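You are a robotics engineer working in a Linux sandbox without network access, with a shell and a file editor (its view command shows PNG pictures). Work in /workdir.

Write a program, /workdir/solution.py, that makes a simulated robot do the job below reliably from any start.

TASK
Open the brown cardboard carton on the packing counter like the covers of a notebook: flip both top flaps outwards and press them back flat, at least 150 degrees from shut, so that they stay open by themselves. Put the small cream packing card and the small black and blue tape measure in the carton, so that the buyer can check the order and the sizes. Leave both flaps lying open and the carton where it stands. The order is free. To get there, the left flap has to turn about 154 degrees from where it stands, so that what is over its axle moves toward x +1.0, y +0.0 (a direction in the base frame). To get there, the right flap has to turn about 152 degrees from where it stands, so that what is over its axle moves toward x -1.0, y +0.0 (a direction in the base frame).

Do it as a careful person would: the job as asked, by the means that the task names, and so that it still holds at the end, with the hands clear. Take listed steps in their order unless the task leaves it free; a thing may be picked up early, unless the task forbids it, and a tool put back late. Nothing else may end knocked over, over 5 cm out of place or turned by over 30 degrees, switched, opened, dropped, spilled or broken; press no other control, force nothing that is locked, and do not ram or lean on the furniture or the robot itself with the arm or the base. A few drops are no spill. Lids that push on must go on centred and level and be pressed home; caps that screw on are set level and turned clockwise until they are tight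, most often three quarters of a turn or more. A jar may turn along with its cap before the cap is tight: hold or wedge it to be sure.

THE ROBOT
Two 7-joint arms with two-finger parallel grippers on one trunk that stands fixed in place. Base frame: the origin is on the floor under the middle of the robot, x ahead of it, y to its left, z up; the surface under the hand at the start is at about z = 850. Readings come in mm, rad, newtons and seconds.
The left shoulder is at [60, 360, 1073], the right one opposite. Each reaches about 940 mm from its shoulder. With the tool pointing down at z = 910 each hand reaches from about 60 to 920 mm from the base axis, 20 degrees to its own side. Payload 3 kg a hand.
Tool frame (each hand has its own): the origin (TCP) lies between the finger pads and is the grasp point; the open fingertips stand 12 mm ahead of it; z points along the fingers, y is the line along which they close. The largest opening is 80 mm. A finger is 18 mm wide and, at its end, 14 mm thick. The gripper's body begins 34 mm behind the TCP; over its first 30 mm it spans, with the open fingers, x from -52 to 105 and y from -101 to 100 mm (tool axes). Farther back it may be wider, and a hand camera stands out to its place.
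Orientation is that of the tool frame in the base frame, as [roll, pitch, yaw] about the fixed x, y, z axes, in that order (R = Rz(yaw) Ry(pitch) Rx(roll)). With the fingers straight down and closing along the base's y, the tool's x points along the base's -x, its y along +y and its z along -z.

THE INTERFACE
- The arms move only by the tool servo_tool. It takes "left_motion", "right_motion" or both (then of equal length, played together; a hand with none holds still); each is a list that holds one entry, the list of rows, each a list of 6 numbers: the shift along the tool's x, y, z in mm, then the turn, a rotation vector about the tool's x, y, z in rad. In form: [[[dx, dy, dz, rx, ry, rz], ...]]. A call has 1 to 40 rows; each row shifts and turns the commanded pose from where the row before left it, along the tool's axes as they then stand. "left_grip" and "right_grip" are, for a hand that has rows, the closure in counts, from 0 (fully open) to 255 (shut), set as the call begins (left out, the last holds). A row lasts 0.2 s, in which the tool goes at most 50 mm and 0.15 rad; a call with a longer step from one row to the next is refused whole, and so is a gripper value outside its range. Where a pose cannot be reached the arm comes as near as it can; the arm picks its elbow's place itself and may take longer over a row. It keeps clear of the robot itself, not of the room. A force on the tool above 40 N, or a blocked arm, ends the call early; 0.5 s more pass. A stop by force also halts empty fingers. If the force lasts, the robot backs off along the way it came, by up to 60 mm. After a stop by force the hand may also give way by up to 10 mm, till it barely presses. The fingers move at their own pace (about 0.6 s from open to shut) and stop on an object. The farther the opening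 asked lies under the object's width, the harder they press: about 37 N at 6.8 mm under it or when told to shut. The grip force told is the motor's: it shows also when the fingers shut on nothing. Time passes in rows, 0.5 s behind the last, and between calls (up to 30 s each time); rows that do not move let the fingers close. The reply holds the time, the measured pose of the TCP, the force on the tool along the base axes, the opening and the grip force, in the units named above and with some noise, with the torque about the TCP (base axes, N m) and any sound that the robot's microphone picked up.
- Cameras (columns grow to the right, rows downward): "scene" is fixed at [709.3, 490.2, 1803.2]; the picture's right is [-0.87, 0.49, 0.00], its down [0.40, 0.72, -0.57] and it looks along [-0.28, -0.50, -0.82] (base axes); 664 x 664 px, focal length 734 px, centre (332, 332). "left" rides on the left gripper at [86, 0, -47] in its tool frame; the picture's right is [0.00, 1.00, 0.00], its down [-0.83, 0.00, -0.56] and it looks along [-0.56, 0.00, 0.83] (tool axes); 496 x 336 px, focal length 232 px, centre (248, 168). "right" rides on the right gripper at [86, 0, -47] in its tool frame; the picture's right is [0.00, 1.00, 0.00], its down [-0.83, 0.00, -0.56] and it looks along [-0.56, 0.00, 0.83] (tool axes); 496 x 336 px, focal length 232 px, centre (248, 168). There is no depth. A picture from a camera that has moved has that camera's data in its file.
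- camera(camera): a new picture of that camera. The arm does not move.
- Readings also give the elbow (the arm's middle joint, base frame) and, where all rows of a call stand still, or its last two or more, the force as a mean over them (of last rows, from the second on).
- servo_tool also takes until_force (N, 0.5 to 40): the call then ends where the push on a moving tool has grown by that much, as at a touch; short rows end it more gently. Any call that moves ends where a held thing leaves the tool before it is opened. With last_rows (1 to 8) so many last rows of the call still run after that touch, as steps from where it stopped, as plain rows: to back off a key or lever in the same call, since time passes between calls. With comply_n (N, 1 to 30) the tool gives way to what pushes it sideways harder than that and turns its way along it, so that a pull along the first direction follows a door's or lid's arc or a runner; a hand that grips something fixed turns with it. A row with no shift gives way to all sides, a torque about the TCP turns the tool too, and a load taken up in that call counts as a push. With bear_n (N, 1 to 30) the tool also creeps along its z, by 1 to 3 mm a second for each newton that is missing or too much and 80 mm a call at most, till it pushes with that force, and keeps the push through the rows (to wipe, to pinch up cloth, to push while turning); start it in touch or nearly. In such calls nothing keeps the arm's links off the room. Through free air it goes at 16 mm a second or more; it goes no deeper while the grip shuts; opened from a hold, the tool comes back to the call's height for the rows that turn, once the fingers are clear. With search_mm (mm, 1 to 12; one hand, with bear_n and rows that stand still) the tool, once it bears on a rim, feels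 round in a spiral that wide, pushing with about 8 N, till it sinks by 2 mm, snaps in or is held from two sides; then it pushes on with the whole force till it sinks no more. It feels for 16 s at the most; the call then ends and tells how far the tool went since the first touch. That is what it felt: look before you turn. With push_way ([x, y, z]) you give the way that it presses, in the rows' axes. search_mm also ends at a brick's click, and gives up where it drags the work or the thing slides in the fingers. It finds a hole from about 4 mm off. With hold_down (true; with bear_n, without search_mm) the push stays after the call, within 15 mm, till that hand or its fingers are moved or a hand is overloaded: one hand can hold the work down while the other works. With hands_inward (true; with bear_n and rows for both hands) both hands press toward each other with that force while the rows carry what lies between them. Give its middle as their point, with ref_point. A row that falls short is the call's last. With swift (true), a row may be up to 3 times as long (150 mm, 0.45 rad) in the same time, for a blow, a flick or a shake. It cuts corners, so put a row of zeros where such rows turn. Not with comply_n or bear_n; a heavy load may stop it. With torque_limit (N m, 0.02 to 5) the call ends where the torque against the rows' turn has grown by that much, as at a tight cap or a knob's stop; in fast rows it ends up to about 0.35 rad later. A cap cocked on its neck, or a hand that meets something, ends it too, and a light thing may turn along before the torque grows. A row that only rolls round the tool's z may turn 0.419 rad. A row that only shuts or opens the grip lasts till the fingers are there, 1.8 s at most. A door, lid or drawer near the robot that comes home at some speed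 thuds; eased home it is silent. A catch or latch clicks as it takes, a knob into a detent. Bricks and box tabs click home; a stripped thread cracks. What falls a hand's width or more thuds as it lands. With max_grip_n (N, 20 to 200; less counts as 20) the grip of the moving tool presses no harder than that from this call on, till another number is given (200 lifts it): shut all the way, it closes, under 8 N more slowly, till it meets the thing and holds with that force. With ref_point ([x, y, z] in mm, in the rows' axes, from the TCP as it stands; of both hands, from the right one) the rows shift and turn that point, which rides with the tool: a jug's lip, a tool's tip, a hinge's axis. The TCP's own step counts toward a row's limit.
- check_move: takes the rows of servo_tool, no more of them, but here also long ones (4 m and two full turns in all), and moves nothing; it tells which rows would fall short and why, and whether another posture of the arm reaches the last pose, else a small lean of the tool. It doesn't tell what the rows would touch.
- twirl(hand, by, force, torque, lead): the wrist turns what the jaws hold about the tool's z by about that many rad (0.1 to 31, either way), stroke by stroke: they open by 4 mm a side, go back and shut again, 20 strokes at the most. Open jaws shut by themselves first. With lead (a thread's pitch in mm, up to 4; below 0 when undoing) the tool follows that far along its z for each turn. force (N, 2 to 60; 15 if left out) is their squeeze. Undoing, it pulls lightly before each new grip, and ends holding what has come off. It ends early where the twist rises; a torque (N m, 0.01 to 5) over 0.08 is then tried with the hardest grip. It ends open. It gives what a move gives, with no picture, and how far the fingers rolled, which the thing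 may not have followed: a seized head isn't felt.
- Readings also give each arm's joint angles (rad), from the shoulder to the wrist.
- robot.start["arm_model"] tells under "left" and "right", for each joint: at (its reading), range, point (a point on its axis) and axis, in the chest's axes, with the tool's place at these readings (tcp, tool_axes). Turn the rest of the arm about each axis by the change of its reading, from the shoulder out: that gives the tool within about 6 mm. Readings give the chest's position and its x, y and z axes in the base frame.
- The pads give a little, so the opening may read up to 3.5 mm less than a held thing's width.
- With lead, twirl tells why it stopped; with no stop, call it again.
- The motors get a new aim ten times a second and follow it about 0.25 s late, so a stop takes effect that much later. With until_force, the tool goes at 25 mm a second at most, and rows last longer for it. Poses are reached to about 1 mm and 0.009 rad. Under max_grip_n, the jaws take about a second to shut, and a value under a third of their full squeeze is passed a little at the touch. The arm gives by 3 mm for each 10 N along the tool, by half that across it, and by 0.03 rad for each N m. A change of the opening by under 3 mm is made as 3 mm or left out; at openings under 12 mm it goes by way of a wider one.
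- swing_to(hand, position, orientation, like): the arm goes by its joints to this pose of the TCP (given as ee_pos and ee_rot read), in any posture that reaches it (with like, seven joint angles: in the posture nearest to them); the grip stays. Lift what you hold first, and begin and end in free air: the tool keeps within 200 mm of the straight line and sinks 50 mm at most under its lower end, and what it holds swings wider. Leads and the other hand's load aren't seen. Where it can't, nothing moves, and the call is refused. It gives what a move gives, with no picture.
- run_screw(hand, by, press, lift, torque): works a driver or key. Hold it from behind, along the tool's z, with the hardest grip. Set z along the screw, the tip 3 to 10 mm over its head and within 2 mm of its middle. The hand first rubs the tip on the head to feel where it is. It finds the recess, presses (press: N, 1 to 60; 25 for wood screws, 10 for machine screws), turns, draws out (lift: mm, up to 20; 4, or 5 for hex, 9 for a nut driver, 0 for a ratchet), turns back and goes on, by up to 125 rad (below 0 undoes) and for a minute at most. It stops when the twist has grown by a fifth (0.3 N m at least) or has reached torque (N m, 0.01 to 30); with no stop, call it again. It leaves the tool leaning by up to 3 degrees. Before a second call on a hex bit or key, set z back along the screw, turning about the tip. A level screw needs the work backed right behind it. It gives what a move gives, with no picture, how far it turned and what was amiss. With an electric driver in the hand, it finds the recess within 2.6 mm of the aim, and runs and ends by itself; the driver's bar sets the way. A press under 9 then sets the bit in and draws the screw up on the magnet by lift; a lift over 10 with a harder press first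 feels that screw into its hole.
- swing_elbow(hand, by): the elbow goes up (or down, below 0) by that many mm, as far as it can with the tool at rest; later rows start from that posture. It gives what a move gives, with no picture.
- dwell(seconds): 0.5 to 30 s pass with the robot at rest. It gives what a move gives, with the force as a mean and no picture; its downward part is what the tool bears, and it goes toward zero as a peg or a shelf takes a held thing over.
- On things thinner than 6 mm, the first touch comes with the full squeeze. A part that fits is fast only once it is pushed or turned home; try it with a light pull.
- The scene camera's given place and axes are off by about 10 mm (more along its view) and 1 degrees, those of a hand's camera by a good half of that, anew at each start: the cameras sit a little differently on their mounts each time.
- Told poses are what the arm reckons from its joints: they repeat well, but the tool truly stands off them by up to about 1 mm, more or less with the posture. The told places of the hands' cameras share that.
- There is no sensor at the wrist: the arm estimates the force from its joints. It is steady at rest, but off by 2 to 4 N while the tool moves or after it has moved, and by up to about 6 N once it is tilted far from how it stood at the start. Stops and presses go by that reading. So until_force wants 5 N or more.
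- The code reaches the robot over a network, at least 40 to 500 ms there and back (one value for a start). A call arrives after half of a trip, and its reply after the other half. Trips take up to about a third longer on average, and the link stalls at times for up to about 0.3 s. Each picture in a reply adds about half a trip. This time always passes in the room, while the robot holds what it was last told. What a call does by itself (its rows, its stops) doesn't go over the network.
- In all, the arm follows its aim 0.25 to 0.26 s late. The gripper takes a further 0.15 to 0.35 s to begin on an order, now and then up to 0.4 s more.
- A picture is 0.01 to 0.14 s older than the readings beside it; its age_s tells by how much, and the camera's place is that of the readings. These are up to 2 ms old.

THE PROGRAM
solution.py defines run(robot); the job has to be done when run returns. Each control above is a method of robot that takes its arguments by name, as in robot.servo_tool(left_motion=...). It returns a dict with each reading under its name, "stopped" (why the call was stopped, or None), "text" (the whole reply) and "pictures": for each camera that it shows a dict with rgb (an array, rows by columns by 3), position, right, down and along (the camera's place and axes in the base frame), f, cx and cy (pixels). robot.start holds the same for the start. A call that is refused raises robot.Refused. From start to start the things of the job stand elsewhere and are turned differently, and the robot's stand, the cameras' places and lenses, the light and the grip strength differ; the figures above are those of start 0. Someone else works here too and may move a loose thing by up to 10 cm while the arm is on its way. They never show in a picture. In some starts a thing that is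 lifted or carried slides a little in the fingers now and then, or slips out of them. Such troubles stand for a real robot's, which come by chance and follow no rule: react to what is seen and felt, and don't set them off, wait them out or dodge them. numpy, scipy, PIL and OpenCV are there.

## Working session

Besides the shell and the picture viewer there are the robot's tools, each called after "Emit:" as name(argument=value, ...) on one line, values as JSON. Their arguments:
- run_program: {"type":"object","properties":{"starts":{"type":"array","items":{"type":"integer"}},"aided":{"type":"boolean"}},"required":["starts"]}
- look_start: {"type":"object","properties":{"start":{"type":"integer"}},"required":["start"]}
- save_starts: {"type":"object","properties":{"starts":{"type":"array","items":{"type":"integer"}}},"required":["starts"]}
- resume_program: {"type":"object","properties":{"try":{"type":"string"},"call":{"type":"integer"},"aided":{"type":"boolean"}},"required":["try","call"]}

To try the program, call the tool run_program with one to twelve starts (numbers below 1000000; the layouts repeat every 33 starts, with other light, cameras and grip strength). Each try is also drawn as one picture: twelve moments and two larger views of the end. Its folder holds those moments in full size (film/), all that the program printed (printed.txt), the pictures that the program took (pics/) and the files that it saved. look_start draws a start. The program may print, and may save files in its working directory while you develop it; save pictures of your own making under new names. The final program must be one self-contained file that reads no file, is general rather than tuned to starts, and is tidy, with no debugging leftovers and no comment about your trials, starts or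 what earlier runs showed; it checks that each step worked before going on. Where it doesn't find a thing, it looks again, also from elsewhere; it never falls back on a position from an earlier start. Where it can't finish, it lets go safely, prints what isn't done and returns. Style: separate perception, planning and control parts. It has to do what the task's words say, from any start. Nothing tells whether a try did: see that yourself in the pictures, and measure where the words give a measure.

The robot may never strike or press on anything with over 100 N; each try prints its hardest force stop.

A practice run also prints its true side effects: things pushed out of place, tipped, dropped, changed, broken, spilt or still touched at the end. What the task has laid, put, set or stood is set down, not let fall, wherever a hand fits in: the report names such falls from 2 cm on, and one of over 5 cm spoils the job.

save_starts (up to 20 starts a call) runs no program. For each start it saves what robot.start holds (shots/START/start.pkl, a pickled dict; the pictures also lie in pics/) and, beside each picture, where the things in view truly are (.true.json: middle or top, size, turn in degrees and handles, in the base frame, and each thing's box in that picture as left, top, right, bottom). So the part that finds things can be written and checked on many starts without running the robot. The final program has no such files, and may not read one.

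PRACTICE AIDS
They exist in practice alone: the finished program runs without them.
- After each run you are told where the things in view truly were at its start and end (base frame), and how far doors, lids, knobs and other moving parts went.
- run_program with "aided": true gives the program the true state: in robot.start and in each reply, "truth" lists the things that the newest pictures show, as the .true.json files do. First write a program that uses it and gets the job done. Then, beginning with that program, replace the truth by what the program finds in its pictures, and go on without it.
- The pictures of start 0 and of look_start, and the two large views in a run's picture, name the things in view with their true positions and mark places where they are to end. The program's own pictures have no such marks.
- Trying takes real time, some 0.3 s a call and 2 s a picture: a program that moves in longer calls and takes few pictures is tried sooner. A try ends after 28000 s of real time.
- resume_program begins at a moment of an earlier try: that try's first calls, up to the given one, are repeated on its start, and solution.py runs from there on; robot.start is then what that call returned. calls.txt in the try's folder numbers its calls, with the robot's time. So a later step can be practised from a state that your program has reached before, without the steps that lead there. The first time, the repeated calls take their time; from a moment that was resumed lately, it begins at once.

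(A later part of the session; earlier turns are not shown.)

```bash
cd /workdir; cat dev/src/20_plan.py
```

```text
# ======================================================================================
# Planning
# ======================================================================================

WRIST_REACH = (205.0, 715.0)    # how near to its shoulder, and how far from it, an arm takes its wrist
WRIST_BEHIND, WRIST_ASIDE = 210.0, 88.0     # of the TCP and of the tool's axis
HOPELESS = 3000.0               # the price of a step for which there is no plan
HOOK_LEAN, FLAT_LEAN = deg(20), deg(45)     # of the fingers, as they hook a flap and as they press it flat
SWING_LEANS = deg([45, 34, 25])             # as they swing it; the lesser ones spare the arm's reach
BOTTLE_SHIFT = 44.0             # at the most, so that it still stands in its place
SLIDE = 35.0                    # how far the tape measure may slide down in the fingers, and still be held
SLOT_GAP = 5.0                  # under it, where it is expected to touch down in an end of the carton
ON_THE_SHIRTS = 200.0           # the cost of putting it where it sticks out, and has to be taken up again
OVERHANG = 31.0                 # of the card, over the counter's edge
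SCOOP_SKEWS = deg([30, 40, 46, 50, -30, -40, -46])
SCOOP_TILT = deg(35)
SCOOP_DEPTH, HELD_DEPTH = 12.0, 8.0     # of the TCP beyond the card's edge: aimed at, and once it is gripped
SCOOP_OFFSET = 26.0             # of the TCP from the card's middle, toward the wrist
STAND_PLACE, STAND_GAP = 155.0, 2.0     # of the card as it is let go: along the carton, and over its floor
STAND_TILT = deg(85)
WIPE_BEYOND = 8.0               # how far within a flap's hinge a card that lies on it is drawn


class Plan(NamedTuple):
    """Legs of poses for one hand. The first leg is the one pose where it waits, clear of everything."""
    hand: str
    legs: list
    opening: float
    cost: float
    room: float
    goal: object = None

    @property
    def start(self):
        return self.legs[0][0]

    @property
    def path(self):
        return [pose for leg in self.legs for pose in leg]


def leaning(way, lean):
    """Tool axes with the camera toward `way` and the fingers pointing down and, by `lean`, that way too."""
    return frame(way * np.sin(lean) - UP * np.cos(lean), way)


def tool_pose(point, axes, tool_point):
    """The pose that puts this point of the tool at that point of the room."""
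    return Pose(point - axes @ np.array(tool_point, float), axes)


def camera_pose(position, target, yaw):
    """The pose from which the hand's camera looks at a spot of the counter, the picture's top toward `yaw`."""
    position = np.array(position, float)
    along = unit(at_height(target, TOP) - position)
    return tool_pose(position, frame(along, np.cross(-heading(yaw), along)) @ CAMERA_AXES.T, CAMERA_PLACE)


def watch_poses(x, y):
    """Where the hands wait, out of each other's way, and see a carton that stands at x, y."""
    return {hand: camera_pose((min(x - 130, 480), y + side * 370, 1340), (x + 30, y + side * 60), deg(180 - side * 55))
            for hand, side in zip(HANDS, (1, -1))}


def watch_pose_on(hand, carton, point):
    """The pose that turns a waiting hand's camera to a point over the carton."""
    eye = watch_poses(carton.x, carton.y)[hand].placed(CAMERA_PLACE)
    target = eye + (point - eye) * (eye[2] - TOP) / (eye[2] - point[2])
    return camera_pose(eye, target, deg(125 if hand == "left" else 235))


def first_poses():
    return {"left": camera_pose((400, 170, 1340), (600, 140), np.pi),
            "right": camera_pose((400, -360, 1330), (560, -290), np.pi)}


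def survey_poses(x, y, number):
    """Pairs of poses that show the whole counter round a carton at x, y; each number gives other ones."""
    shift = number * np.array([-20.0, 45.0 * (-1) ** number, -10.0])
    table = (((530, 110, 120, 150, 155), (530, -430, 40, -370, 210)),
             ((540, 380, 120, 260, 205), (540, -150, 110, -170, 165)),
             ((380, 330, 60, 260, 175), (380, -170, 60, -120, 195)))
    return [{hand: camera_pose(np.array([place_x, y + place_y, 1325]) + shift, (x + aim_x, y + aim_y), deg(yaw))
             for hand, (place_x, place_y, aim_x, aim_y, yaw) in zip(HANDS, row)} for row in table] + [watch_poses(x, y)]


def spot_pose(spot, middle_y, number):
    """A pose for the hand on its side that shows a spot amid the picture; each number gives another one."""
    place = np.array([np.clip(spot[0], 400, 520), spot[1], 1290]) + 80 * heading(number * deg(120))
    return {"left" if spot[1] > middle_y else "right": camera_pose(place, spot, np.pi)}


def hand_boxes(opening):
    """The hand as boxes in its tool frame, each as its low and its high corner: the body, and the fingers."""
    body = [((-20, -100, -100), (20, 100, -34)), ((-32, -60, -110), (32, 60, -65)),
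            ((-54, -17, -89), (-20, 17, -53)), ((20, -10, -90), (76, 10, -62)), ((76, -15, -85), (113, 15, -45)),
            ((-78, 12, -168), (-12, 78, -102)), ((-45, -45, -160), (45, 45, -100)), ((-55, -55, -310), (55, 55, -160))]
    finger = np.array([((-9, 0, -6), (9, 15, TIP)), ((-9, 3, -14), (9, 21, -6)), ((-11, 8, -34), (11, 26, -14))])
    finger = finger + [0, opening / 2, 0]
    return np.array(body, float), np.concatenate([finger, np.sort(finger * [1, -1, 1], axis=1)])


@cache
def hand_corners(opening):
    return np.array([list(itertools.product(*box.T)) for box in np.concatenate(hand_boxes(opening))])


def obstacles(scene, carton=True, tape=True, bottle=True):
    parts = [scene.clutter]
    if bottle and scene.bottle:
        parts.append(scene.bottle.points())
    if carton:
        parts.append(scene.carton.points())
    if tape and scene.known("tape"):
        parts.append(scene.tape.hull())
    return np.concatenate(parts)


def clearance(scene, points, path, opening, load=None):
    """The least distance along a path, up to 40 mm, of the hand and its load from the points and the furniture."""
    body, fingers = hand_boxes(opening)
    boxes = np.concatenate([body, fingers] + ([[(load.min(0), load.max(0))]] if load is not None else []))
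    corners = np.concatenate([list(itertools.product(*box.T)) for box in body])
    least = 40.0
    for pose in path[:1] + in_steps(path, 25.0, 0.2):
        local = pose.local(points)
        local = local[np.all((local > boxes[:, 0].min(0) - least) & (local < boxes[:, 1].max(0) + least), axis=1)]
        gaps = np.maximum(boxes[:, :1] - local, local - boxes[:, 1:])
        distances = np.linalg.norm(np.maximum(gaps, 0), axis=2) + np.minimum(gaps.max(2), 0)
        x, _, z = (pose.position + corners @ pose.axes.T).T
        counter = np.maximum(scene.edge - x, z - TOP)
        handles = np.maximum(scene.edge - HANDLE_DEPTH - x, z - HANDLE_TOP)
        least = min(distances.min(initial=least), counter.min(), handles.min(), scene.wall - x.max())
        if least < 0:
            break
    return least


def arch(start, goal, least_height, long_way):
    """The way from one pose to another that crosses at this height at least, turning the short or the long way."""
    begin, end = (at_height(pose.position, max(pose.position[2], least_height)) for pose in (start, goal))
    twist = start.turn_to(goal)
    roll = -np.sign(twist[2]) * 2 * np.pi * long_way * UP
    return [Pose(begin + part * (end - begin), start.axes @ turn(part * twist) @ turn(part * roll))
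            for part in np.linspace(0, 1, 5)] + [goal]


def routes(scene, start, goal, opening, load=None):
    """Ways to a pose that clear whatever lies between: for each way of turning, the roomiest and the lowest."""
    if start.distance(goal) < 40:
        yield [goal]
        return
    room = partial(clearance, scene, obstacles(scene), opening=opening, load=load)
    at_start, at_goal = (min(25.0, room([pose]) - 2) for pose in (start, goal))
    for long_way in (False, True):
        ways, merits = [], []
        for rise in (0, 40, 90, 150, 220, 300):
            route = arch(start, goal, min(start.position[2], goal.position[2]) + rise, long_way)
            up, across, down = (min(room(part), 25.0) for part in ([start, route[0]], route[:-1], route[-2:]))
            if up >= min(at_start, 4) and across >= min(at_start, at_goal) and down >= at_goal:
                ways.append(route)
                merits.append(up + across - rise / 30)
                if across == 25:
                    break
        if ways:
            yield from (ways[index] for index in sorted({0, np.argmax(merits)}, reverse=True))


def wrist_distance(pose, shoulder):
    x, y, z = pose.local(shoulder)
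    return np.hypot(z + WRIST_BEHIND, np.hypot(x, y) - WRIST_ASIDE)


def twist_from_rest(pose, shoulder):
    """About how far the last joint stands from the middle of its range, for a tool that points down."""
    return abs(yaw_between(turn(np.pi / 4 * UP) @ (pose.position - shoulder), -pose.axes[:, 0]))


def price(scene, plan):
    """A plan's own cost, raised for an arm near the end of its reach and for little room."""
    if plan.room <= 0:
        return np.inf
    reach = [wrist_distance(pose, scene.shoulders[plan.hand]) for pose in plan.path]
    beyond = max(WRIST_REACH[0] - min(reach), max(reach) - WRIST_REACH[1])
    strain = 1.5 * max(0, beyond + 40) + 20 * max(0, beyond)
    return plan.cost + strain + 3 * max(0, 20 - plan.room) + 30 * max(0, 6 - plan.room)


def best_price(scene, plans):
    return min([HOPELESS] + [price(scene, plan) for plan in plans])


def ranked(scene, plans, hands_at, failed):
    """The plans that leave room for the hand, the most promising first; one that has failed is less so."""
    def rank(plan):
        failures = sum(plan.hand == other.hand and plan.start.distance(other.start) < 12 for other in failed)
        return price(scene, plan) + 0.05 * hands_at[plan.hand].distance(plan.start) + 40 * failures

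    return sorted((plan for plan in plans if plan.room > 0), key=rank)


def bottle_goal(scene):
    """A place close by where the bottle is out of the flaps' way, or as nearly so as can be; None if it may stay."""
    bottle, points = scene.bottle, obstacles(scene, carton=False, bottle=False)

    def cost(place):
        gap = scene.carton.sweep_gap(place.middle) - BOTTLE_RADIUS
        room = np.linalg.norm((points - place.middle)[:, :2], axis=1).min(initial=scene.wall - place.x) - BOTTLE_RADIUS
        shift = np.linalg.norm(place.middle - bottle.middle)
        return shift + 3 * max(0, 10 - gap) + 6 * max(0, -gap) + 3 * max(0, 8 - room)

    if not bottle or scene.carton.sweep_gap(bottle.middle) > BOTTLE_RADIUS:
        return None
    return min((Bottle(*(bottle.middle + shift * heading(yaw))[:2])
                for shift in np.linspace(12, BOTTLE_SHIFT, 12) for yaw in deg(np.arange(0, 360, 10))), key=cost)


def bottle_hinders(scene):
    """Whether the bottle has yet to go to its goal, for a flap that is still to be opened."""
    if not scene.bottle_goal:
        return False
    across, _ = scene.carton.local(scene.bottle.middle)
    astray = np.linalg.norm(scene.bottle.middle - scene.bottle_goal.middle)
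    return astray > SAME_PLACE and scene.carton.angle(across) < FLAP_OPEN


def bottle_moves(scene):
    """Take the bottle by its cap from the front, lift it just clear of the counter, and stand it at its goal."""
    bottle, goal, points = scene.bottle, scene.bottle_goal, obstacles(scene, bottle=False)
    for hand, swing, lean in itertools.product(HANDS, deg([0, 25, -25]), deg([60, 45, 75])):
        way = heading(yaw_between(AHEAD, bottle.middle - scene.shoulders[hand]) + swing)
        grasp = Pose(bottle.middle, leaning(way, lean))
        down, back = grasp.shifted(goal.middle - bottle.middle), -70 * grasp.axes[:, 2]
        over = [grasp.shifted(7 * UP), down.shifted(7 * UP)]
        legs = [[grasp.shifted(back)], [grasp], over, [down], [down.shifted(back)]]
        room = clearance(scene, points, [pose for leg in legs for pose in leg], WIDE)
        yield Plan(hand, legs, WIDE, 40 * abs(swing) + 40 * abs(lean - deg(55)), room, goal)


def flap_legs(carton, side, offset, swing_lean):
    """Wait above a flap's free edge, dip beside it, hook under it, swing it over, press it flat, and leave.

    The poses are those of the shut fingertips' leading edge, out from the hinge and up. Once the flap
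    is hooked, that edge keeps to the flap's own circle till the flap is steep enough to slide on it.
    """
    way, angle = side * carton.across, max(carton.angle(side), deg(1))

    def pose(out, up, lean):
        point = carton.point(side * HALF_WIDTH, offset, HINGE + up) + out * way
        return tool_pose(point, leaning(way, lean), (FINGER_HALF_WIDTH, 0, TIP))

    def polar(radius, bearing):
        return np.array([-radius * np.cos(bearing), radius * np.sin(bearing)])

    if angle < deg(30):
        out, underside = polar(FLAP_WIDTH, angle) - [0, BOARD / 2]
        heel = 2 * FINGER_HALF_WIDTH * np.sin(HOOK_LEAN)
        beside_flap = carton.angle(-side) < deg(30)
        up = max(underside - 8, BOARD / 2 + heel) if beside_flap else SHIRTS - HINGE + heel
        dip, hook = (out - 9, up), (out + (underside - up) * np.tan(HOOK_LEAN) + 3, up)
    else:
        dip, hook = polar(FLAP_WIDTH + 8, angle - deg(20)), polar(80, angle - deg(20))
    radius, first = np.hypot(*hook), np.arctan2(hook[1], -hook[0])
    turned = np.array([part for part in (3, 6, 10, 15, 20, 26, *range(35, 170, 12)) if first + deg(part) < deg(153)])
    radii = radius - np.maximum(np.interp(turned, (0, 10, 25, 45, 90), (0, 0.5, 4, 12, radius - 80)), 0)
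    leans = np.minimum(np.interp(turned, (0, 30), (HOOK_LEAN, FLAT_LEAN)),
                       np.interp(turned, (70, 110), (swing_lean, FLAT_LEAN)))
    swing = [pose(*polar(r, first + deg(part)), lean) for r, part, lean in zip(radii, turned, leans)]
    wait = pose(dip[0], dip[1] + 125, swing_lean - deg(15))
    down, flat = pose(*dip, HOOK_LEAN), pose(75, 29, FLAT_LEAN)
    return [[wait], [down.shifted(35 * UP)], [down], [pose(*hook, HOOK_LEAN)], swing, [flat], [flat.shifted(90 * UP)]]


def flap_plans(scene, side):
    points = obstacles(scene, carton=False)
    for offset, lean in itertools.product((0, -35, 35, -70, 70, -105, 105, -135, 135), SWING_LEANS):
        legs = flap_legs(scene.carton, side, offset, lean)
        room = clearance(scene, points, [pose for leg in legs for pose in leg], SHUT)
        for hand in HANDS:
            cost = 0.3 * abs(offset) + max(0, abs(offset) - 105) + 130 * (FLAT_LEAN - lean)
            yield Plan(hand, legs, SHUT, cost + 30 * twist_from_rest(legs[0][0], scene.shoulders[hand]), room)


def tape_grasps(scene):
    """Wait above the tape measure, and come down with the fingers on both sides of it, or at both of its ends."""
    tape, points = scene.tape, obstacles(scene, tape=False)
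    if tape.upright:
        grips = [(0, TAPE_THICKNESS, height, 2 * (height - 46)) for height in (46, 52, 58, 63)]
        grips += [(1, TAPE_LENGTH, height, 4 * (height - 42)) for height in (42, 46, 50)]
    else:
        grips = [(0, TAPE_HEIGHT, 17, 0), (1, TAPE_LENGTH, 17, 40)]
    for (quarter, width, height, cost), half, lean in itertools.product(grips, (0, 1), deg([0, 12, 20, -20, 35, 50])):
        axes = leaning(heading(tape.yaw + quarter * np.pi / 2 + half * np.pi), lean)
        grasp, opening = Pose(at_height(tape.middle, tape.level + height), axes), min(WIDE, width + 22)
        legs = [[grasp.shifted(-75 * axes[:, 2])], [grasp]]
        room = clearance(scene, points, [legs[0][0], grasp], opening)
        for hand in HANDS:
            twist = twist_from_rest(grasp, scene.shoulders[hand])
            yield Plan(hand, legs, opening, cost + 60 * abs(lean) + 15 * twist, room)


def end_costs(scene):
    """The ends of the open carton that the tape measure may take, and what each adds to the card's cost."""
    if min(scene.carton.angle(-1), scene.carton.angle(1)) < FLAP_OPEN:
        return {}
    if scene.packed("card"):
        return dict.fromkeys(scene.free_ends("card"), 0.0)
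    places = list(card_places(scene, "right", scooped_card(SCOOP_SKEWS[1]), 1))
    return {end: best_price(scene, (plan for plan in places if end * scene.carton.local(plan.goal.middle)[1] < 0))
            - best_price(scene, places) for end in (-1, 1)}


def tape_slots(scene, pick, tape, ends):
    """Stand the tape measure on the carton's floor, between the shirts and an end wall.

    The fingers fit in there only if they hold it by its ends. It passes the rim at a distance, and the shirts too.
    """
    carton, grasp = scene.carton, pick.legs[1][0]
    if not tape.upright or pick.opening < WIDE:
        return
    points = np.concatenate([obstacles(scene, tape=False), carton.shirts()])
    for (end, extra), half in itertools.product(ends.items(), (0, 1)):
        x, y, _ = carton.point(0, end * END_PLACE, 0)
        goal = replace(tape, x=x, y=y, yaw=carton.yaw + half * np.pi, level=FLOOR)
        down, inward = grasp.carried(tape, goal).shifted(SLOT_GAP * UP), -end * carton.along
        above, rim, shirts = (down.shifted((z - FLOOR - SLOT_GAP) * UP + shift * inward)
                              for z, shift in ((RIM + SLIDE + 20, 5), (RIM - 3, 5), (SHIRTS - 3, 0)))
        legs = [[above], [rim, shirts, down.shifted(SLIDE * UP)], [down], [above]]
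        cost = extra + 0.1 * grasp.distance(down) + 15 * twist_from_rest(down, scene.shoulders[pick.hand])
        yield Plan(pick.hand, legs, WIDE, cost, clearance(scene, points, [above, down], WIDE), goal)


def tape_rests(scene, pick, tape):
    """Put the tape measure on the shirts in a corner of the carton, where it does not hinder what is left to do."""
    carton, points, grasp = scene.carton, obstacles(scene, tape=False), pick.legs[1][0]
    for side, end in itertools.product((-1, 1), (-1, 1)):
        if carton.angle(side) < deg(120):
            continue
        plans = []
        for quarter in range(4):
            depth = (TAPE_THICKNESS if tape.upright else TAPE_HEIGHT, TAPE_LENGTH)[quarter % 2]
            x, y, _ = carton.point(side * 56, end * (SHIRTS_HALF_LENGTH - 18 - depth / 2), 0)
            goal = replace(tape, x=x, y=y, yaw=carton.yaw + quarter * np.pi / 2, level=SHIRTS)
            down = grasp.carried(tape, goal)
            near = down.shifted(SLIDE * UP)
            legs = [[near.shifted(35 * UP)], [near], [down], [down.shifted(-70 * down.axes[:, 2])]]
            cost = 0.2 * grasp.distance(down) + 15 * twist_from_rest(down, scene.shoulders[pick.hand])
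            room = clearance(scene, points, [legs[0][0], down], pick.opening)
            plans.append(Plan(pick.hand, legs, pick.opening, cost, room, goal))
        after = replace(scene, tape=plans[1].goal, unseen=set())
        extra = ON_THE_SHIRTS + 200 * (scene.packed("card") and scene.card.gaps(after.tape.hull()).min() < 10)
        if carton.angle(-side) < FLAP_OPEN:
            extra += best_price(after, flap_plans(after, -side))
        yield from (plan._replace(cost=plan.cost + extra) for plan in plans)


def tape_picks(scene, to_stow=False):
    """The grasps, each dearer by what it then costs its hand to put the tape measure in, or to stow it in an end."""
    grasps, ends = [grasp for grasp in tape_grasps(scene) if grasp.room > 0], end_costs(scene)
    for hand in HANDS:
        own = sorted((grasp for grasp in grasps if grasp.hand == hand), key=partial(price, scene))
        rest = best_price(scene, tape_rests(scene, own[0], scene.tape)) if own and not to_stow else np.inf
        for grasp in own:
            extra = min(rest, best_price(scene, tape_slots(scene, grasp, scene.tape, ends)))
            if extra < HOPELESS or not to_stow:
                yield grasp._replace(cost=grasp.cost + extra)


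def flaps_before_tape(scene, sides):
    """Which of these flaps to open before the tape measure is taken, and in what order.

    An open flap may cover it on the counter; in the carton it may be in the way of opening the other.
    """
    def total(order):
        state, cost = scene, 0.0
        for side in order:
            cost += best_price(state, flap_plans(state, side))
            state = replace(state, carton=state.carton.with_angle(side, FLAP_FLAT))
            gap = np.linalg.norm((patch(state.carton.flap(side)) - scene.tape.middle)[:, :2], axis=1).min()
            cost += max(0, 180 - gap)
        return cost + best_price(state, tape_picks(state))

    orders = [order for count in range(len(sides) // 2, 3) for order in itertools.permutations(sides, count)]
    return min(orders, key=total)


def card_track(scene, goal):
    """The places through which to slide the card to its goal, and the room that it has on that way."""
    card, points = scene.card, np.concatenate([obstacles(scene), scene.marks])
    points = points[(points[:, 2] < TOP + 40) & (card.gaps(points) > 4) & (card.gaps(points) < 400)]

    def room(track):
        return min(replace(b, x=x, y=y).gaps(points).min(initial=30.0) for a, b in zip([card] + track, track)
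                   for x, y in np.linspace((a.x, a.y), (b.x, b.y), 12)[1:])

    halfway = (card.x + goal.x) / 2
    tracks = [[goal], [replace(goal, x=card.x), goal], [replace(goal, x=halfway, y=card.y), goal]]
    return max(((track, room(track)) for track in tracks), key=lambda way: min(way[1], 12))


def card_strokes(scene, goal, hand):
    """Press on the card with both fingertips, and draw it toward its goal.

    It goes over the edge only if it lies square, under fingers that are wide apart on its far part.
    The other holds are for getting it out of a tight place.
    """
    card, points = scene.card, obstacles(scene)
    goal = replace(goal, yaw=card.yaw + np.clip(goal.yaw - card.yaw, -deg(45), deg(45)))
    near_edge = replace(goal, x=max(goal.x, scene.edge + 55))
    kinds = [(WIDE, goal if abs(card.yaw) < deg(12) else near_edge, [(24, 0, 0, 0), (10, 0, 0, 28)])]
    if np.linalg.norm(card.middle - near_edge.middle) > 30 and card.x > scene.edge + 45:
        kinds.append((26.0, near_edge, [(0, aside, twist, 140 + 30 * abs(twist))
                                        for aside in (0, 30, -30) for twist in deg(np.arange(-135, 136, 45))]))
    for opening, end, holds in kinds:
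        track, _ = card_track(scene, end)
        for (back, aside, twist, cost), lean in itertools.product(holds, deg([30, 15, 0, -15])):
            spot = card.middle + back * heading(card.yaw) + aside * heading(card.yaw + np.pi / 2) + 4 * UP
            lowest = (-np.sign(lean) * FINGER_HALF_WIDTH, 0, TIP)
            touch = tool_pose(spot, leaning(-heading(card.yaw + twist), lean), lowest)
            slide = [touch.carried(card, place) for place in track]
            legs = [[touch.shifted(100 * UP)], [touch], slide, [slide[-1].shifted(100 * UP)]]
            room = clearance(scene, points, [legs[0][0], touch] + slide, opening)
            yield Plan(hand, legs, opening, cost + 60 * abs(lean - deg(30)), room, end)


def card_grip(yaw, tilt, skew, facing):
    """Tool axes for a card that slopes down by `tilt` toward `yaw`.

    Within its plane, the fingers point `skew` to the left of that; the camera is on their left (`facing` 1) or right.
    """
    level = frame(heading(yaw + skew), heading(yaw + skew + facing * np.pi / 2))
    return turn(tilt * heading(yaw + np.pi / 2)) @ level


def card_scoops(scene, card, hands=HANDS):
    """Bring the lower finger under the card's overhang, lift it a little, and (once gripped) take it over the counter.

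    The hand comes from the side where there is no room for it between the counter and the shoulder.
    """
    points, inward, along = obstacles(scene), heading(card.yaw), heading(card.yaw + np.pi / 2)
    slope = turn(SCOOP_TILT * along) @ inward
    for skew, (rise, far) in itertools.product(SCOOP_SKEWS, ((90, 100), (150, 70))):
        aside = -np.sign(skew) * along
        rim = card.middle - CARD_WIDTH / 2 * inward + SCOOP_OFFSET * aside
        touch = Pose(rim + WIDE / 2 * np.cross(slope, along) + SCOOP_DEPTH * slope,
                     card_grip(card.yaw, SCOOP_TILT, skew, np.sign(skew)))
        under, back = touch.shifted(-7 * UP), 15 * aside - 34 * inward
        legs = [[under.shifted(back + 70 * UP + 15 * aside)], [under.shifted(back), under], [touch.shifted(14 * UP)],
                [touch.shifted(z * UP + x * inward) for z, x in ((30, 6), (rise - 20, 30), (rise, far))]]
        held = legs[2] + legs[3] + [legs[3][-1].shifted(100 * UP)]
        room = min(clearance(scene, points, legs[0] + legs[1] + legs[2], WIDE),
                   clearance(scene, points, held, SHUT, scooped_card(skew)))
        for hand in hands:
            yield Plan(hand, legs, WIDE, 200 * (hand == "left") + 20 * (skew < 0) + 0.3 * rise, room, (card, skew))


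def card_stations(scene):
    """Places along the counter's edge to which the card can be slid, and from which it can be scooped up."""
    for shift in np.arange(-216, 217, 18):
        goal = Card(scene.edge + CARD_WIDTH / 2 - OVERHANG, scene.card.y + shift, 0.0, TOP)
        _, room = card_track(scene, goal)
        for plan in card_scoops(scene, goal) if room > -15 else ():
            yield plan._replace(cost=plan.cost + 0.2 * abs(shift) + 3 * max(0, 15 - room) + 30 * max(0, 3 - room))


def scooped_card(skew):
    """Where the card's corners are in the tool frame, once it is scooped up."""
    middle = (CARD_WIDTH / 2 - HELD_DEPTH) * AHEAD + np.sign(skew) * SCOOP_OFFSET * LEFT
    return rectangle(middle, CARD_WIDTH / 2 * AHEAD, CARD_LENGTH / 2 * LEFT) @ card_grip(0.0, 0.0, skew, np.sign(skew))


def card_shows(scene, hand, skew):
    """Hold the card over the carton, its face toward the other hand's camera."""
    spot = scene.carton.point(-30, 0, 1060)
    for shift, swing in itertools.product((0, 50), deg([0, 20, -20])):
        position = spot - shift * unit(at_height(spot - scene.shoulders[hand], 0))
        yaw = yaw_between(AHEAD, position - scene.shoulders[hand]) + np.sign(skew) * swing
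        pose = Pose(position, card_grip(yaw, SCOOP_TILT, skew, np.sign(skew)))
        room = clearance(scene, obstacles(scene), [pose], SHUT, scooped_card(skew))
        yield Plan(hand, [[pose]], SHUT, 0.2 * shift + 40 * abs(swing), room)


def card_places(scene, hand, held, facing):
    """Stand the held card on the carton's floor, between the shirts and an end wall, and leave it leaning on that wall.

    On the soft shirts, an edge of it would dig in or spring away.
    """
    carton = scene.carton
    points = np.concatenate([obstacles(scene), carton.shirts()])
    for end, inward, across in itertools.product(scene.free_ends("tape"), (True, False), (0, -30, 30)):
        yaw = carton.yaw + end * (-1 if inward else 1) * np.pi / 2
        spot = carton.point(across, end * STAND_PLACE, 0)
        for skew in deg(np.arange(-60, 61, 4)):
            axes = card_grip(yaw, STAND_TILT, skew, facing)
            corners = held @ axes.T
            middle = corners.mean(0)
            height = middle[2] - corners[:, 2].min()
            place = spot - (middle @ carton.across) * carton.across
            down = Pose(at_height(place, FLOOR + STAND_GAP - corners[:, 2].min()), axes)
            if down.position[2] < SHIRTS or height > CARD_LENGTH / 2 + 4:
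                continue
            legs = [[down.shifted(110 * UP)], [down], [down.shifted(100 * UP)]]
            room = clearance(scene, points, [legs[0][0], down], SHUT)
            cost = 2 * height + 15 * max(0, height - 49) + 60 * (not inward) + 0.3 * abs(across)
            cost += 20 * twist_from_rest(down, scene.shoulders[hand])
            yield Plan(hand, legs, AJAR, cost, room, Card(*spot[:2], carton.yaw + np.pi / 2, FLOOR))


def card_wipes(scene):
    """Press on the outermost part of a card that lies on a flap, and draw it over the hinge onto the shirts."""
    carton, card = scene.carton, scene.card
    side, face = np.sign(carton.local(card.middle)[0]), patch(card.hull(), 2.0)
    outs = side * carton.local(face)[:, 0] - HALF_WIDTH
    spot, inward = face[outs > outs.max() - 14].mean(0), -side * carton.across
    hinge = spot + max(0, side * carton.local(spot)[0] - HALF_WIDTH) * inward
    shift = (outs.max() + WIPE_BEYOND) * inward
    goal = replace(card, x=card.x + shift[0], y=card.y + shift[1])
    spots = (carton.draped(spot) + 4 * UP, at_height(hinge, HINGE + 5), at_height(spot + shift, HINGE + 2))
    points = obstacles(scene, carton=False)
    for way, lean in itertools.product((inward, -inward), deg([15, 30, 45])):
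        track = [tool_pose(point, leaning(way, lean), (-FINGER_HALF_WIDTH, 0, TIP)) for point in spots]
        legs = [[track[0].shifted(100 * UP)], track[:1], track[1:], [track[-1].shifted(100 * UP)]]
        room = clearance(scene, points, [legs[0][0]] + track, SHUT)
        cost = 60 * abs(lean - deg(15 if way is inward else 35))
        for hand in HANDS:
            yield Plan(hand, legs, SHUT, cost + 30 * twist_from_rest(track[0], scene.shoulders[hand]), room, goal)
```

```bash
cd /workdir; cat dev/src/30_control.py dev/src/40_job.py
```

```text
# ======================================================================================
# Control
# ======================================================================================

FAST, SLOW, GENTLE = 40.0, 15.0, 5.0    # mm a row
GUARD = 12.0                            # N; a push that ends a move near things


def rows_along(path, step, angle):
    poses = path[:1] + in_steps(path, step, angle)
    return [[float(value) for value in (*a.local(b.position), *a.turn_to(b))] for a, b in zip(poses, poses[1:])]


def grip_counts(opening):
    return int(round(255 * (1 - opening / WIDE)))


class Arms:
    """The two arms and their cameras."""

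    def __init__(self, robot):
        self.robot, self.state = robot, robot.start
        self.lenses = {hand: Lens() for hand in HANDS}
        chest = np.array(robot.start["chest position"])
        self.shoulders = {hand: chest + robot.start["arm_model"][hand]["point"][0] for hand in HANDS}

    def pose(self, hand):
        return Pose(np.array(self.state[hand + "_ee_pos"], float),
                    Rotation.from_euler("xyz", self.state[hand + "_ee_rot"]).as_matrix())

    def opening(self, hand):
        return float(self.state[hand + "_gripper_width"])

    def view(self, hand, reply):
        return View(reply["pictures"][hand], hand, self.opening(hand), self.lenses[hand])

    def look(self, hand):
        return self.view(hand, self.robot.camera(camera=hand))

    def can_follow(self, hand, path):
        rows = rows_along([self.pose(hand)] + path, 1000.0, 2.0)
        try:
            return "would fall short" not in self.robot.check_move(**{hand + "_motion": [rows]})["text"]
        except self.robot.Refused:
            return False

    def servo(self, **arguments):
        """One call of the servo; gives why it was stopped, or None."""
        try:
            self.state = self.robot.servo_tool(**arguments)
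        except self.robot.Refused as refusal:
            raise Setback(f"a move was refused: {refusal}") from refusal
        if "left the tool" in (self.state["stopped"] or ""):
            raise Lost("it has slipped out of the fingers")
        return self.state["stopped"]

    def feel(self, hand, path, step, opening=None, **options):
        """Follow a path as far as the tool gets; gives why it was stopped, or None."""
        rows = rows_along([self.pose(hand)] + path, step, 0.13)
        if opening is not None:
            options[hand + "_grip"] = grip_counts(opening)
        for first in range(0, len(rows), 40):
            stopped = self.servo(**{hand + "_motion": [rows[first:first + 40]]}, **options)
            if stopped:
                return stopped
        return None

    def move(self, hand, path, step=FAST, opening=None, **options):
        stopped = self.feel(hand, path, step, opening, **options)
        if stopped or self.pose(hand).distance(path[-1]) > 15:
            raise Setback(stopped or f"the {hand} hand fell short")

    def move_both(self, goals):
        """Take both hands, with shut fingers, straight to poses in free air, as near as they get."""
        rows = {hand: rows_along([self.pose(hand), goal], FAST, 0.13)[:40] for hand, goal in goals.items()}
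        count = max(len(part) for part in rows.values())
        self.servo(**{hand + "_motion": [part + [[0.0] * 6] * (count - len(part))] for hand, part in rows.items()},
                   **{hand + "_grip": grip_counts(SHUT) for hand in goals})

    def swing(self, hand, goal):
        try:
            self.state = self.robot.swing_to(hand=hand, position=goal.position.tolist(),
                                             orientation=Rotation.from_matrix(goal.axes).as_euler("xyz").tolist())
        except self.robot.Refused as refusal:
            raise Setback(f"a swing was refused: {refusal}") from refusal

    def grip(self, hand, opening):
        self.servo(**{hand + "_motion": [[[0.0] * 6] * 3], hand + "_grip": grip_counts(opening)})

    def drag(self, hand, start, path, force):
        """From `start`, just above a surface: press down on it, and keep pressing along a path."""
        push = {"bear_n": force, "push_way": (-UP @ start.axes).tolist()}
        stopped = self.servo(**{hand + "_motion": [[[0.0] * 6] * 6]}, **push)
        sunk = (self.pose(hand).position - start.position) * UP
        if stopped or abs(sunk[2]) > 12:
            raise Setback(stopped or "the fingers did not bear on the card")
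        self.move(hand, [pose.shifted(sunk) for pose in path], 8.0, **push)

    def set_down(self, hand, goal):
        """Lower what the hand holds till it touches, which is expected at `goal`, a little below."""
        for _ in range(4):
            before = self.pose(hand).position[2]
            self.feel(hand, [goal.shifted(-6 * UP)], 2.0, until_force=6)
            height = self.pose(hand).position[2]
            if height < goal.position[2] + 2 or height > before - 1.5:
                return


# ======================================================================================
# The job
# ======================================================================================

TRIES = 4           # of a step, before the other steps get their turn; it gets as many again after them
STOW = "stow the tape measure in an end of the carton"
SEARCHES = 12       # rounds of pictures, in all, for things that have got out of sight


class Job:
    def __init__(self, robot):
        self.arms, self.scene, self.tries = Arms(robot), None, Counter()
        self.doubted = []           # places where a look from close by has missed a thing
        self.chosen, self.failed = [], []   # plans: the newest of this step, and those that ended in a setback
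        self.tape_set_down = False

    def do(self):
        self.survey()
        while steps := [step for step in self.steps_left() if self.tries[step[0]] < 2 * TRIES]:
            name, action = min(steps, key=lambda step: self.tries[step[0]] // TRIES)
            self.tries[name] += 1
            self.chosen = []
            try:
                action()
            except Setback as setback:
                print(f"{name}: {setback}")
                self.failed += self.chosen
            self.stand_back()
            self.take_stock()
            if "carton" in self.scene.unseen:
                raise Setback("the carton is not in sight")

    def steps_left(self):
        """What is still to do, in the order to do it: names and actions."""
        scene, carton = self.scene, self.scene.carton
        tape_out = not (scene.stowed("tape") or scene.packed("tape") and self.tape_set_down)
        sides = [side for side in (1, -1) if carton.angle(side) < FLAP_OPEN]
        first = [side for side in sides if carton.angle(side) > deg(30)]
        if sides and not first:
            first = list(flaps_before_tape(scene, sides)) if tape_out and scene.known("tape") else sides[:1]
        steps = [(f"open the {'far' if side > 0 else 'near'} flap", partial(self.open_flap, side))
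                 for side in first + [side for side in sides if side not in first]]
        if tape_out:
            steps.insert(len(first), ("put the tape measure in", self.put_tape))
        elif scene.tape.level == SHIRTS and scene.tape.upright and not sides and self.tries[STOW] < 3:
            steps.append((STOW, partial(self.put_tape, to_stow=True)))
        if bottle_hinders(scene):
            steps.insert(0, ("stand the bottle aside", self.shift_bottle))
        if not scene.packed("card"):
            on_flap = scene.known("card") and scene.card.level == SHIRTS
            steps.append(("wipe the card in", self.wipe_card) if on_flap else ("put the card in", self.put_card))
        return steps

    # ---- Looking

    def views_from(self, stations):
        views = []
        for goals in stations:
            with suppress(Setback):
                self.arms.move_both(goals)
            views += [self.arms.look(hand) for hand in goals]
        return views

    def survey(self):
        views = [self.arms.view(hand, self.arms.state) for hand in HANDS] + self.views_from([first_poses()])
        for number in range(3):
            patches = brown_patches(views)
            middle = np.mean([self.arms.pose(hand).position for hand in HANDS], axis=0) + 150 * AHEAD
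            views = views[:4] + self.views_from(survey_poses(*(patches[0] if patches else middle)[:2], number))
            self.arms.lenses = calibrate(views)
            counter, carton = find_counter(views), find_carton(views)
            if counter and carton:
                scene = self.scene = Scene(*counter, carton, self.arms.shoulders, {"tape", "card", "bottle"})
                self.recognise(views, sorted(scene.unseen))
                self.search()
                scene.unseen.discard("bottle")
                scene.clutter = columns_under(foreign(find_clutter(views, *counter), scene))
                scene.marks = foreign(find_marks([view.without(carton.hulls()) for view in views], *counter), scene)
                scene.bottle_goal = bottle_goal(scene)
                return
        raise Setback("the carton and the counter were not found")

    def recognise(self, views, names):
        scene = self.scene
        for name in names:
            if not scene.stowed(name) and (thing := FINDERS[name](views, scene, getattr(scene, name))):
                setattr(scene, name, thing)
                scene.unseen.discard(name)

    def search(self):
        """Look from other places, as long as a thing is unseen."""
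        scene = self.scene
        for _ in range(3):
            if scene.unseen and self.tries["search"] < SEARCHES:
                self.tries["search"] += 1
                names, number = [name for name in FINDERS if name in scene.unseen], self.tries["search"] % 3
                guesses = [thing.middle for name in names if (thing := getattr(scene, name))]
                stations = [spot_pose(guess, scene.carton.y, number) for guess in guesses]
                self.recognise(self.views_from(stations + survey_poses(scene.carton.x, scene.carton.y, number)), names)

    def take_stock(self):
        self.scene.unseen.add("carton")
        self.recognise([self.arms.look(hand) for hand in HANDS], FINDERS)
        self.search()

    def see(self, hand, name, tolerance=np.inf):
        """What this hand's camera shows of a thing, which has to be within a tolerance of its known place.

        From close by it may be hidden. So where it is missed, but then seen again from afar, that holds.
        """
        known = getattr(self.scene, name)
        seen = FINDERS[name]([self.arms.look(hand)], self.scene, known)
        if seen and np.linalg.norm(seen.middle - known.middle) < tolerance:
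            return seen
        if any(np.linalg.norm(place - known.middle) < SAME_PLACE for place in self.doubted):
            return known
        self.doubted.append(known.middle)
        self.scene.unseen.add(name)
        raise Setback(f"the {name} is not where it was")

    # ---- Getting about

    def choose(self, plans, load=None):
        """The best of these plans that the arm can follow, and the way to its start."""
        arms = self.arms
        for plan in ranked(self.scene, plans, {hand: arms.pose(hand) for hand in HANDS}, self.failed)[:30]:
            opening = plan.opening if load is None else arms.opening(plan.hand)
            for route in routes(self.scene, arms.pose(plan.hand), plan.start, opening, load):
                if arms.can_follow(plan.hand, route + plan.path[1:]):
                    self.chosen = [plan]
                    return plan, route
        raise Setback("there is no room for the hand, or no arm reaches")

    def approach(self, name, plans):
        """Go to the start of the best plan and look from there, till what is seen leaves the plan as it is."""
        if name in self.scene.unseen:
            raise Setback(f"the {name} is not in sight")
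        plan, route = self.choose(plans())
        for _ in range(4):
            hand = plan.hand
            self.arms.move(hand, route, opening=plan.opening)
            setattr(self.scene, name, self.see(hand, name))
            plan, route = self.choose(plan for plan in plans() if plan.hand == hand)
            if self.arms.pose(hand).distance(plan.start) < 25:
                break
        self.arms.move(hand, route, SLOW, plan.opening)
        return plan

    def carry(self, plans, load):
        """Take a load to above the best of these places that the arm does get to; gives that plan."""
        plans = list(plans)
        for _ in range(3):
            place, route = self.choose(plans, load)
            try:
                self.arms.move(place.hand, route, 30.0)
                return place
            except Lost:
                raise
            except Setback as setback:
                print(f"carry: {setback}")
                plans = [plan for plan in plans if plan.start.distance(place.start) > 60]
        raise Setback("no place in the carton was reached")

    def stand_back(self):
        """Take both hands up and aside, to where they watch the carton."""
        arms = self.arms
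        for hand, goal in watch_poses(self.scene.carton.x, self.scene.carton.y).items():
            for _ in range(3):
                if arms.pose(hand).distance(goal) < 40:
                    break
                try:
                    if arms.pose(hand).position[2] < 1000:
                        self.back_out(hand)
                    ways = routes(self.scene, arms.pose(hand), goal, arms.opening(hand))
                    route = next((way for way in ways if arms.can_follow(hand, way)), None)
                    if route:
                        arms.move(hand, route)
                    else:
                        arms.move(hand, [arms.pose(hand).shifted(max(0, 1200 - arms.pose(hand).position[2]) * UP)])
                        arms.swing(hand, goal)
                except Setback as setback:
                    print(f"stand back: {setback}")
            if arms.opening(hand) > 5:
                arms.grip(hand, SHUT)

    def back_out(self, hand):
        pose = self.arms.pose(hand)
        clear = pose.shifted(-20 * pose.axes[:, 2])
        self.arms.move(hand, [clear, clear.shifted(60 * UP)], SLOW)

    @contextmanager
    def gripping(self, pick, load):
        """Shut the fingers; if what follows goes wrong, set their load down where it was taken from."""
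        arms, hand, origin = self.arms, pick.hand, self.arms.pose(pick.hand)
        try:
            arms.grip(hand, SHUT)
            yield
        except Lost:
            raise
        except Setback:
            if arms.pose(hand).distance(origin) > 6:
                here, above = arms.pose(hand), origin.shifted(2 * SLIDE * UP)
                ways = routes(self.scene, here, above, arms.opening(hand), load)
                arms.move(hand, next(ways, arch(here, above, HINGE + 150, False)), 30.0)
                arms.move(hand, [origin.shifted(SLIDE * UP)], SLOW)
                arms.set_down(hand, origin)
            arms.grip(hand, pick.opening)
            raise

    # ---- The steps

    def shift_bottle(self):
        plan = self.approach("bottle", partial(bottle_moves, self.scene))
        arms, hand = self.arms, plan.hand
        _, grasp, over, (down,), away = plan.legs
        arms.move(hand, grasp, SLOW, until_force=GUARD)
        self.see(hand, "bottle", SAME_PLACE)
        self.scene.guess("bottle", plan.goal)
        try:
            arms.grip(hand, SHUT)
            if arms.opening(hand) < CAP_RADIUS:
                raise Lost("the bottle is not in the fingers")
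            arms.move(hand, over, 3.0)
            arms.set_down(hand, down)
        finally:
            arms.grip(hand, WIDE)
        arms.move(hand, away, SLOW)
        self.recognise([arms.look(hand)], ["bottle"])

    def open_flap(self, side):
        plan = self.approach("carton", partial(flap_plans, self.scene, side))
        _, near, dip, hook, swing, flat, away = plan.legs
        arms, hand = self.arms, plan.hand
        arms.move(hand, near)
        arms.move(hand, dip, GENTLE, until_force=GUARD)
        arms.move(hand, hook, GENTLE)
        arms.move(hand, swing, 18.0)
        arms.move(hand, flat, GENTLE)
        self.scene.guess("carton", self.scene.carton.with_angle(side, FLAP_FLAT))
        arms.move(hand, away)

    def put_tape(self, to_stow=False):
        scene, arms = self.scene, self.arms
        if max(scene.carton.angle(-1), scene.carton.angle(1)) < deg(120):
            raise Setback("the carton is shut")
        pick = self.approach("tape", partial(tape_picks, scene, to_stow))
        hand, grasp = pick.hand, pick.legs[1][0]
        arms.move(hand, [grasp], SLOW, until_force=GUARD)
        self.see(hand, "tape", SAME_PLACE)
        tape = scene.tape
        scene.guess("tape", tape)
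        places = [*tape_slots(scene, pick, tape, end_costs(scene)), *tape_rests(scene, pick, tape)]
        load = grasp.local(np.concatenate([tape.hull(), tape.hull() - SLIDE * UP]))
        with self.gripping(pick, load):
            self.check_tape(hand)
            arms.move(hand, [grasp.shifted(12 * UP), pick.start], SLOW)
            place = self.carry(places, load)
            _, lower, (down,), away = place.legs
            scene.guess("tape", place.goal)
            arms.move(hand, lower, GENTLE, until_force=GUARD)
            self.check_tape(hand)
            arms.set_down(hand, down)
            self.check_tape(hand)
        arms.grip(hand, pick.opening)
        self.tape_set_down = True
        arms.move(hand, away, SLOW)
        self.recognise([arms.look(hand)], ["tape"])

    def check_tape(self, hand):
        if self.arms.opening(hand) < TAPE_THICKNESS - 10:
            raise Lost("the tape measure is not in the fingers")

    def put_card(self):
        scene, arms = self.scene, self.arms
        if min(scene.carton.angle(-1), scene.carton.angle(1)) < deg(120):
            raise Setback("the carton is not open")
        pick = self.slide_card()
        hand, (card, skew) = pick.hand, pick.goal
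        _, under, lift, away = pick.legs
        scene.guess("card", card)
        arms.move(hand, under, 8.0, until_force=GUARD)
        arms.move(hand, lift, GENTLE)
        with self.gripping(pick, scooped_card(skew)):
            arms.move(hand, away[:1], SLOW)
            if card_near([arms.look(hand)], scene, card):
                raise Setback("the card still lies on the counter")
            arms.move(hand, away[1:], 25.0)
            for _ in range(3):
                held = self.inspect_card(hand, skew)
                place = self.carry(card_places(scene, hand, held, np.sign(skew)), held)
                if not arms.feel(hand, place.legs[1], SLOW, until_force=GUARD):
                    break
                arms.move(hand, place.legs[0], SLOW)
        scene.guess("card", place.goal)
        arms.grip(hand, AJAR)
        arms.move(hand, place.legs[2], SLOW)
        self.recognise([arms.look(hand)], ["card"])

    def inspect_card(self, hand, skew):
        """Show the card, which may have slid in the fingers, to the other hand; gives its corners in the tool frame."""
        arms, other, scooped = self.arms, OTHER[hand], scooped_card(skew)
        self.carry(card_shows(self.scene, hand, skew), scooped)
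        view, = self.views_from([{other: watch_pose_on(other, self.scene.carton, arms.pose(hand).position)}])
        held = find_held_card(view, arms.pose(hand))
        return scooped if held is None else held

    def wipe_card(self):
        wipe = self.approach("card", partial(card_wipes, self.scene))
        arms, hand = self.arms, wipe.hand
        _, (touch,), slide, away = wipe.legs
        arms.move(hand, [touch.shifted(15 * UP)], 25.0)
        arms.move(hand, [touch], GENTLE)
        self.scene.guess("card", wipe.goal)
        arms.drag(hand, touch, slide, 6.0)
        arms.move(hand, away, 25.0)

    def slide_card(self):
        """Slide the card till it overhangs the counter's edge; gives the plan to scoop it up, begun."""
        scene, arms = self.scene, self.arms
        if not scene.known("card"):
            raise Setback("the card is not in sight")
        station, _ = self.choose(card_stations(scene))
        hand, goal = station.hand, station.goal[0]
        for _ in range(8):
            card = scene.card
            if -3 < card.x - goal.x < 4 and abs(card.y - goal.y) < 10 and abs(card.yaw) < deg(5):
                pick, route = self.choose(card_scoops(scene, card, [hand]))
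                arms.move(hand, route, opening=WIDE)
                self.see(hand, "card", SAME_PLACE)
                return pick
            stroke = self.approach("card", partial(card_strokes, scene, goal, hand))
            _, (touch,), slide, away = stroke.legs
            arms.move(hand, [touch.shifted(15 * UP)], 25.0)
            arms.move(hand, [touch], GENTLE)
            self.see(hand, "card", SAME_PLACE)
            scene.guess("card", stroke.goal)
            arms.drag(hand, touch, slide, 7.0)
            arms.move(hand, [slide[-1].shifted(6 * UP)] + away, 25.0)
            self.recognise([arms.look(hand)], ["card"])
            if not scene.known("card"):
                break
        raise Setback("the card did not come to the edge")


def run(robot):
    job = Job(robot)
    try:
        job.do()
    except Setback as setback:
        print(f"Stopped: {setback}")
    left = [name for name, _ in job.steps_left()] if job.scene else ["all of the job"]
    print("Not done: " + ", ".join(left) if left else "Done.")
```

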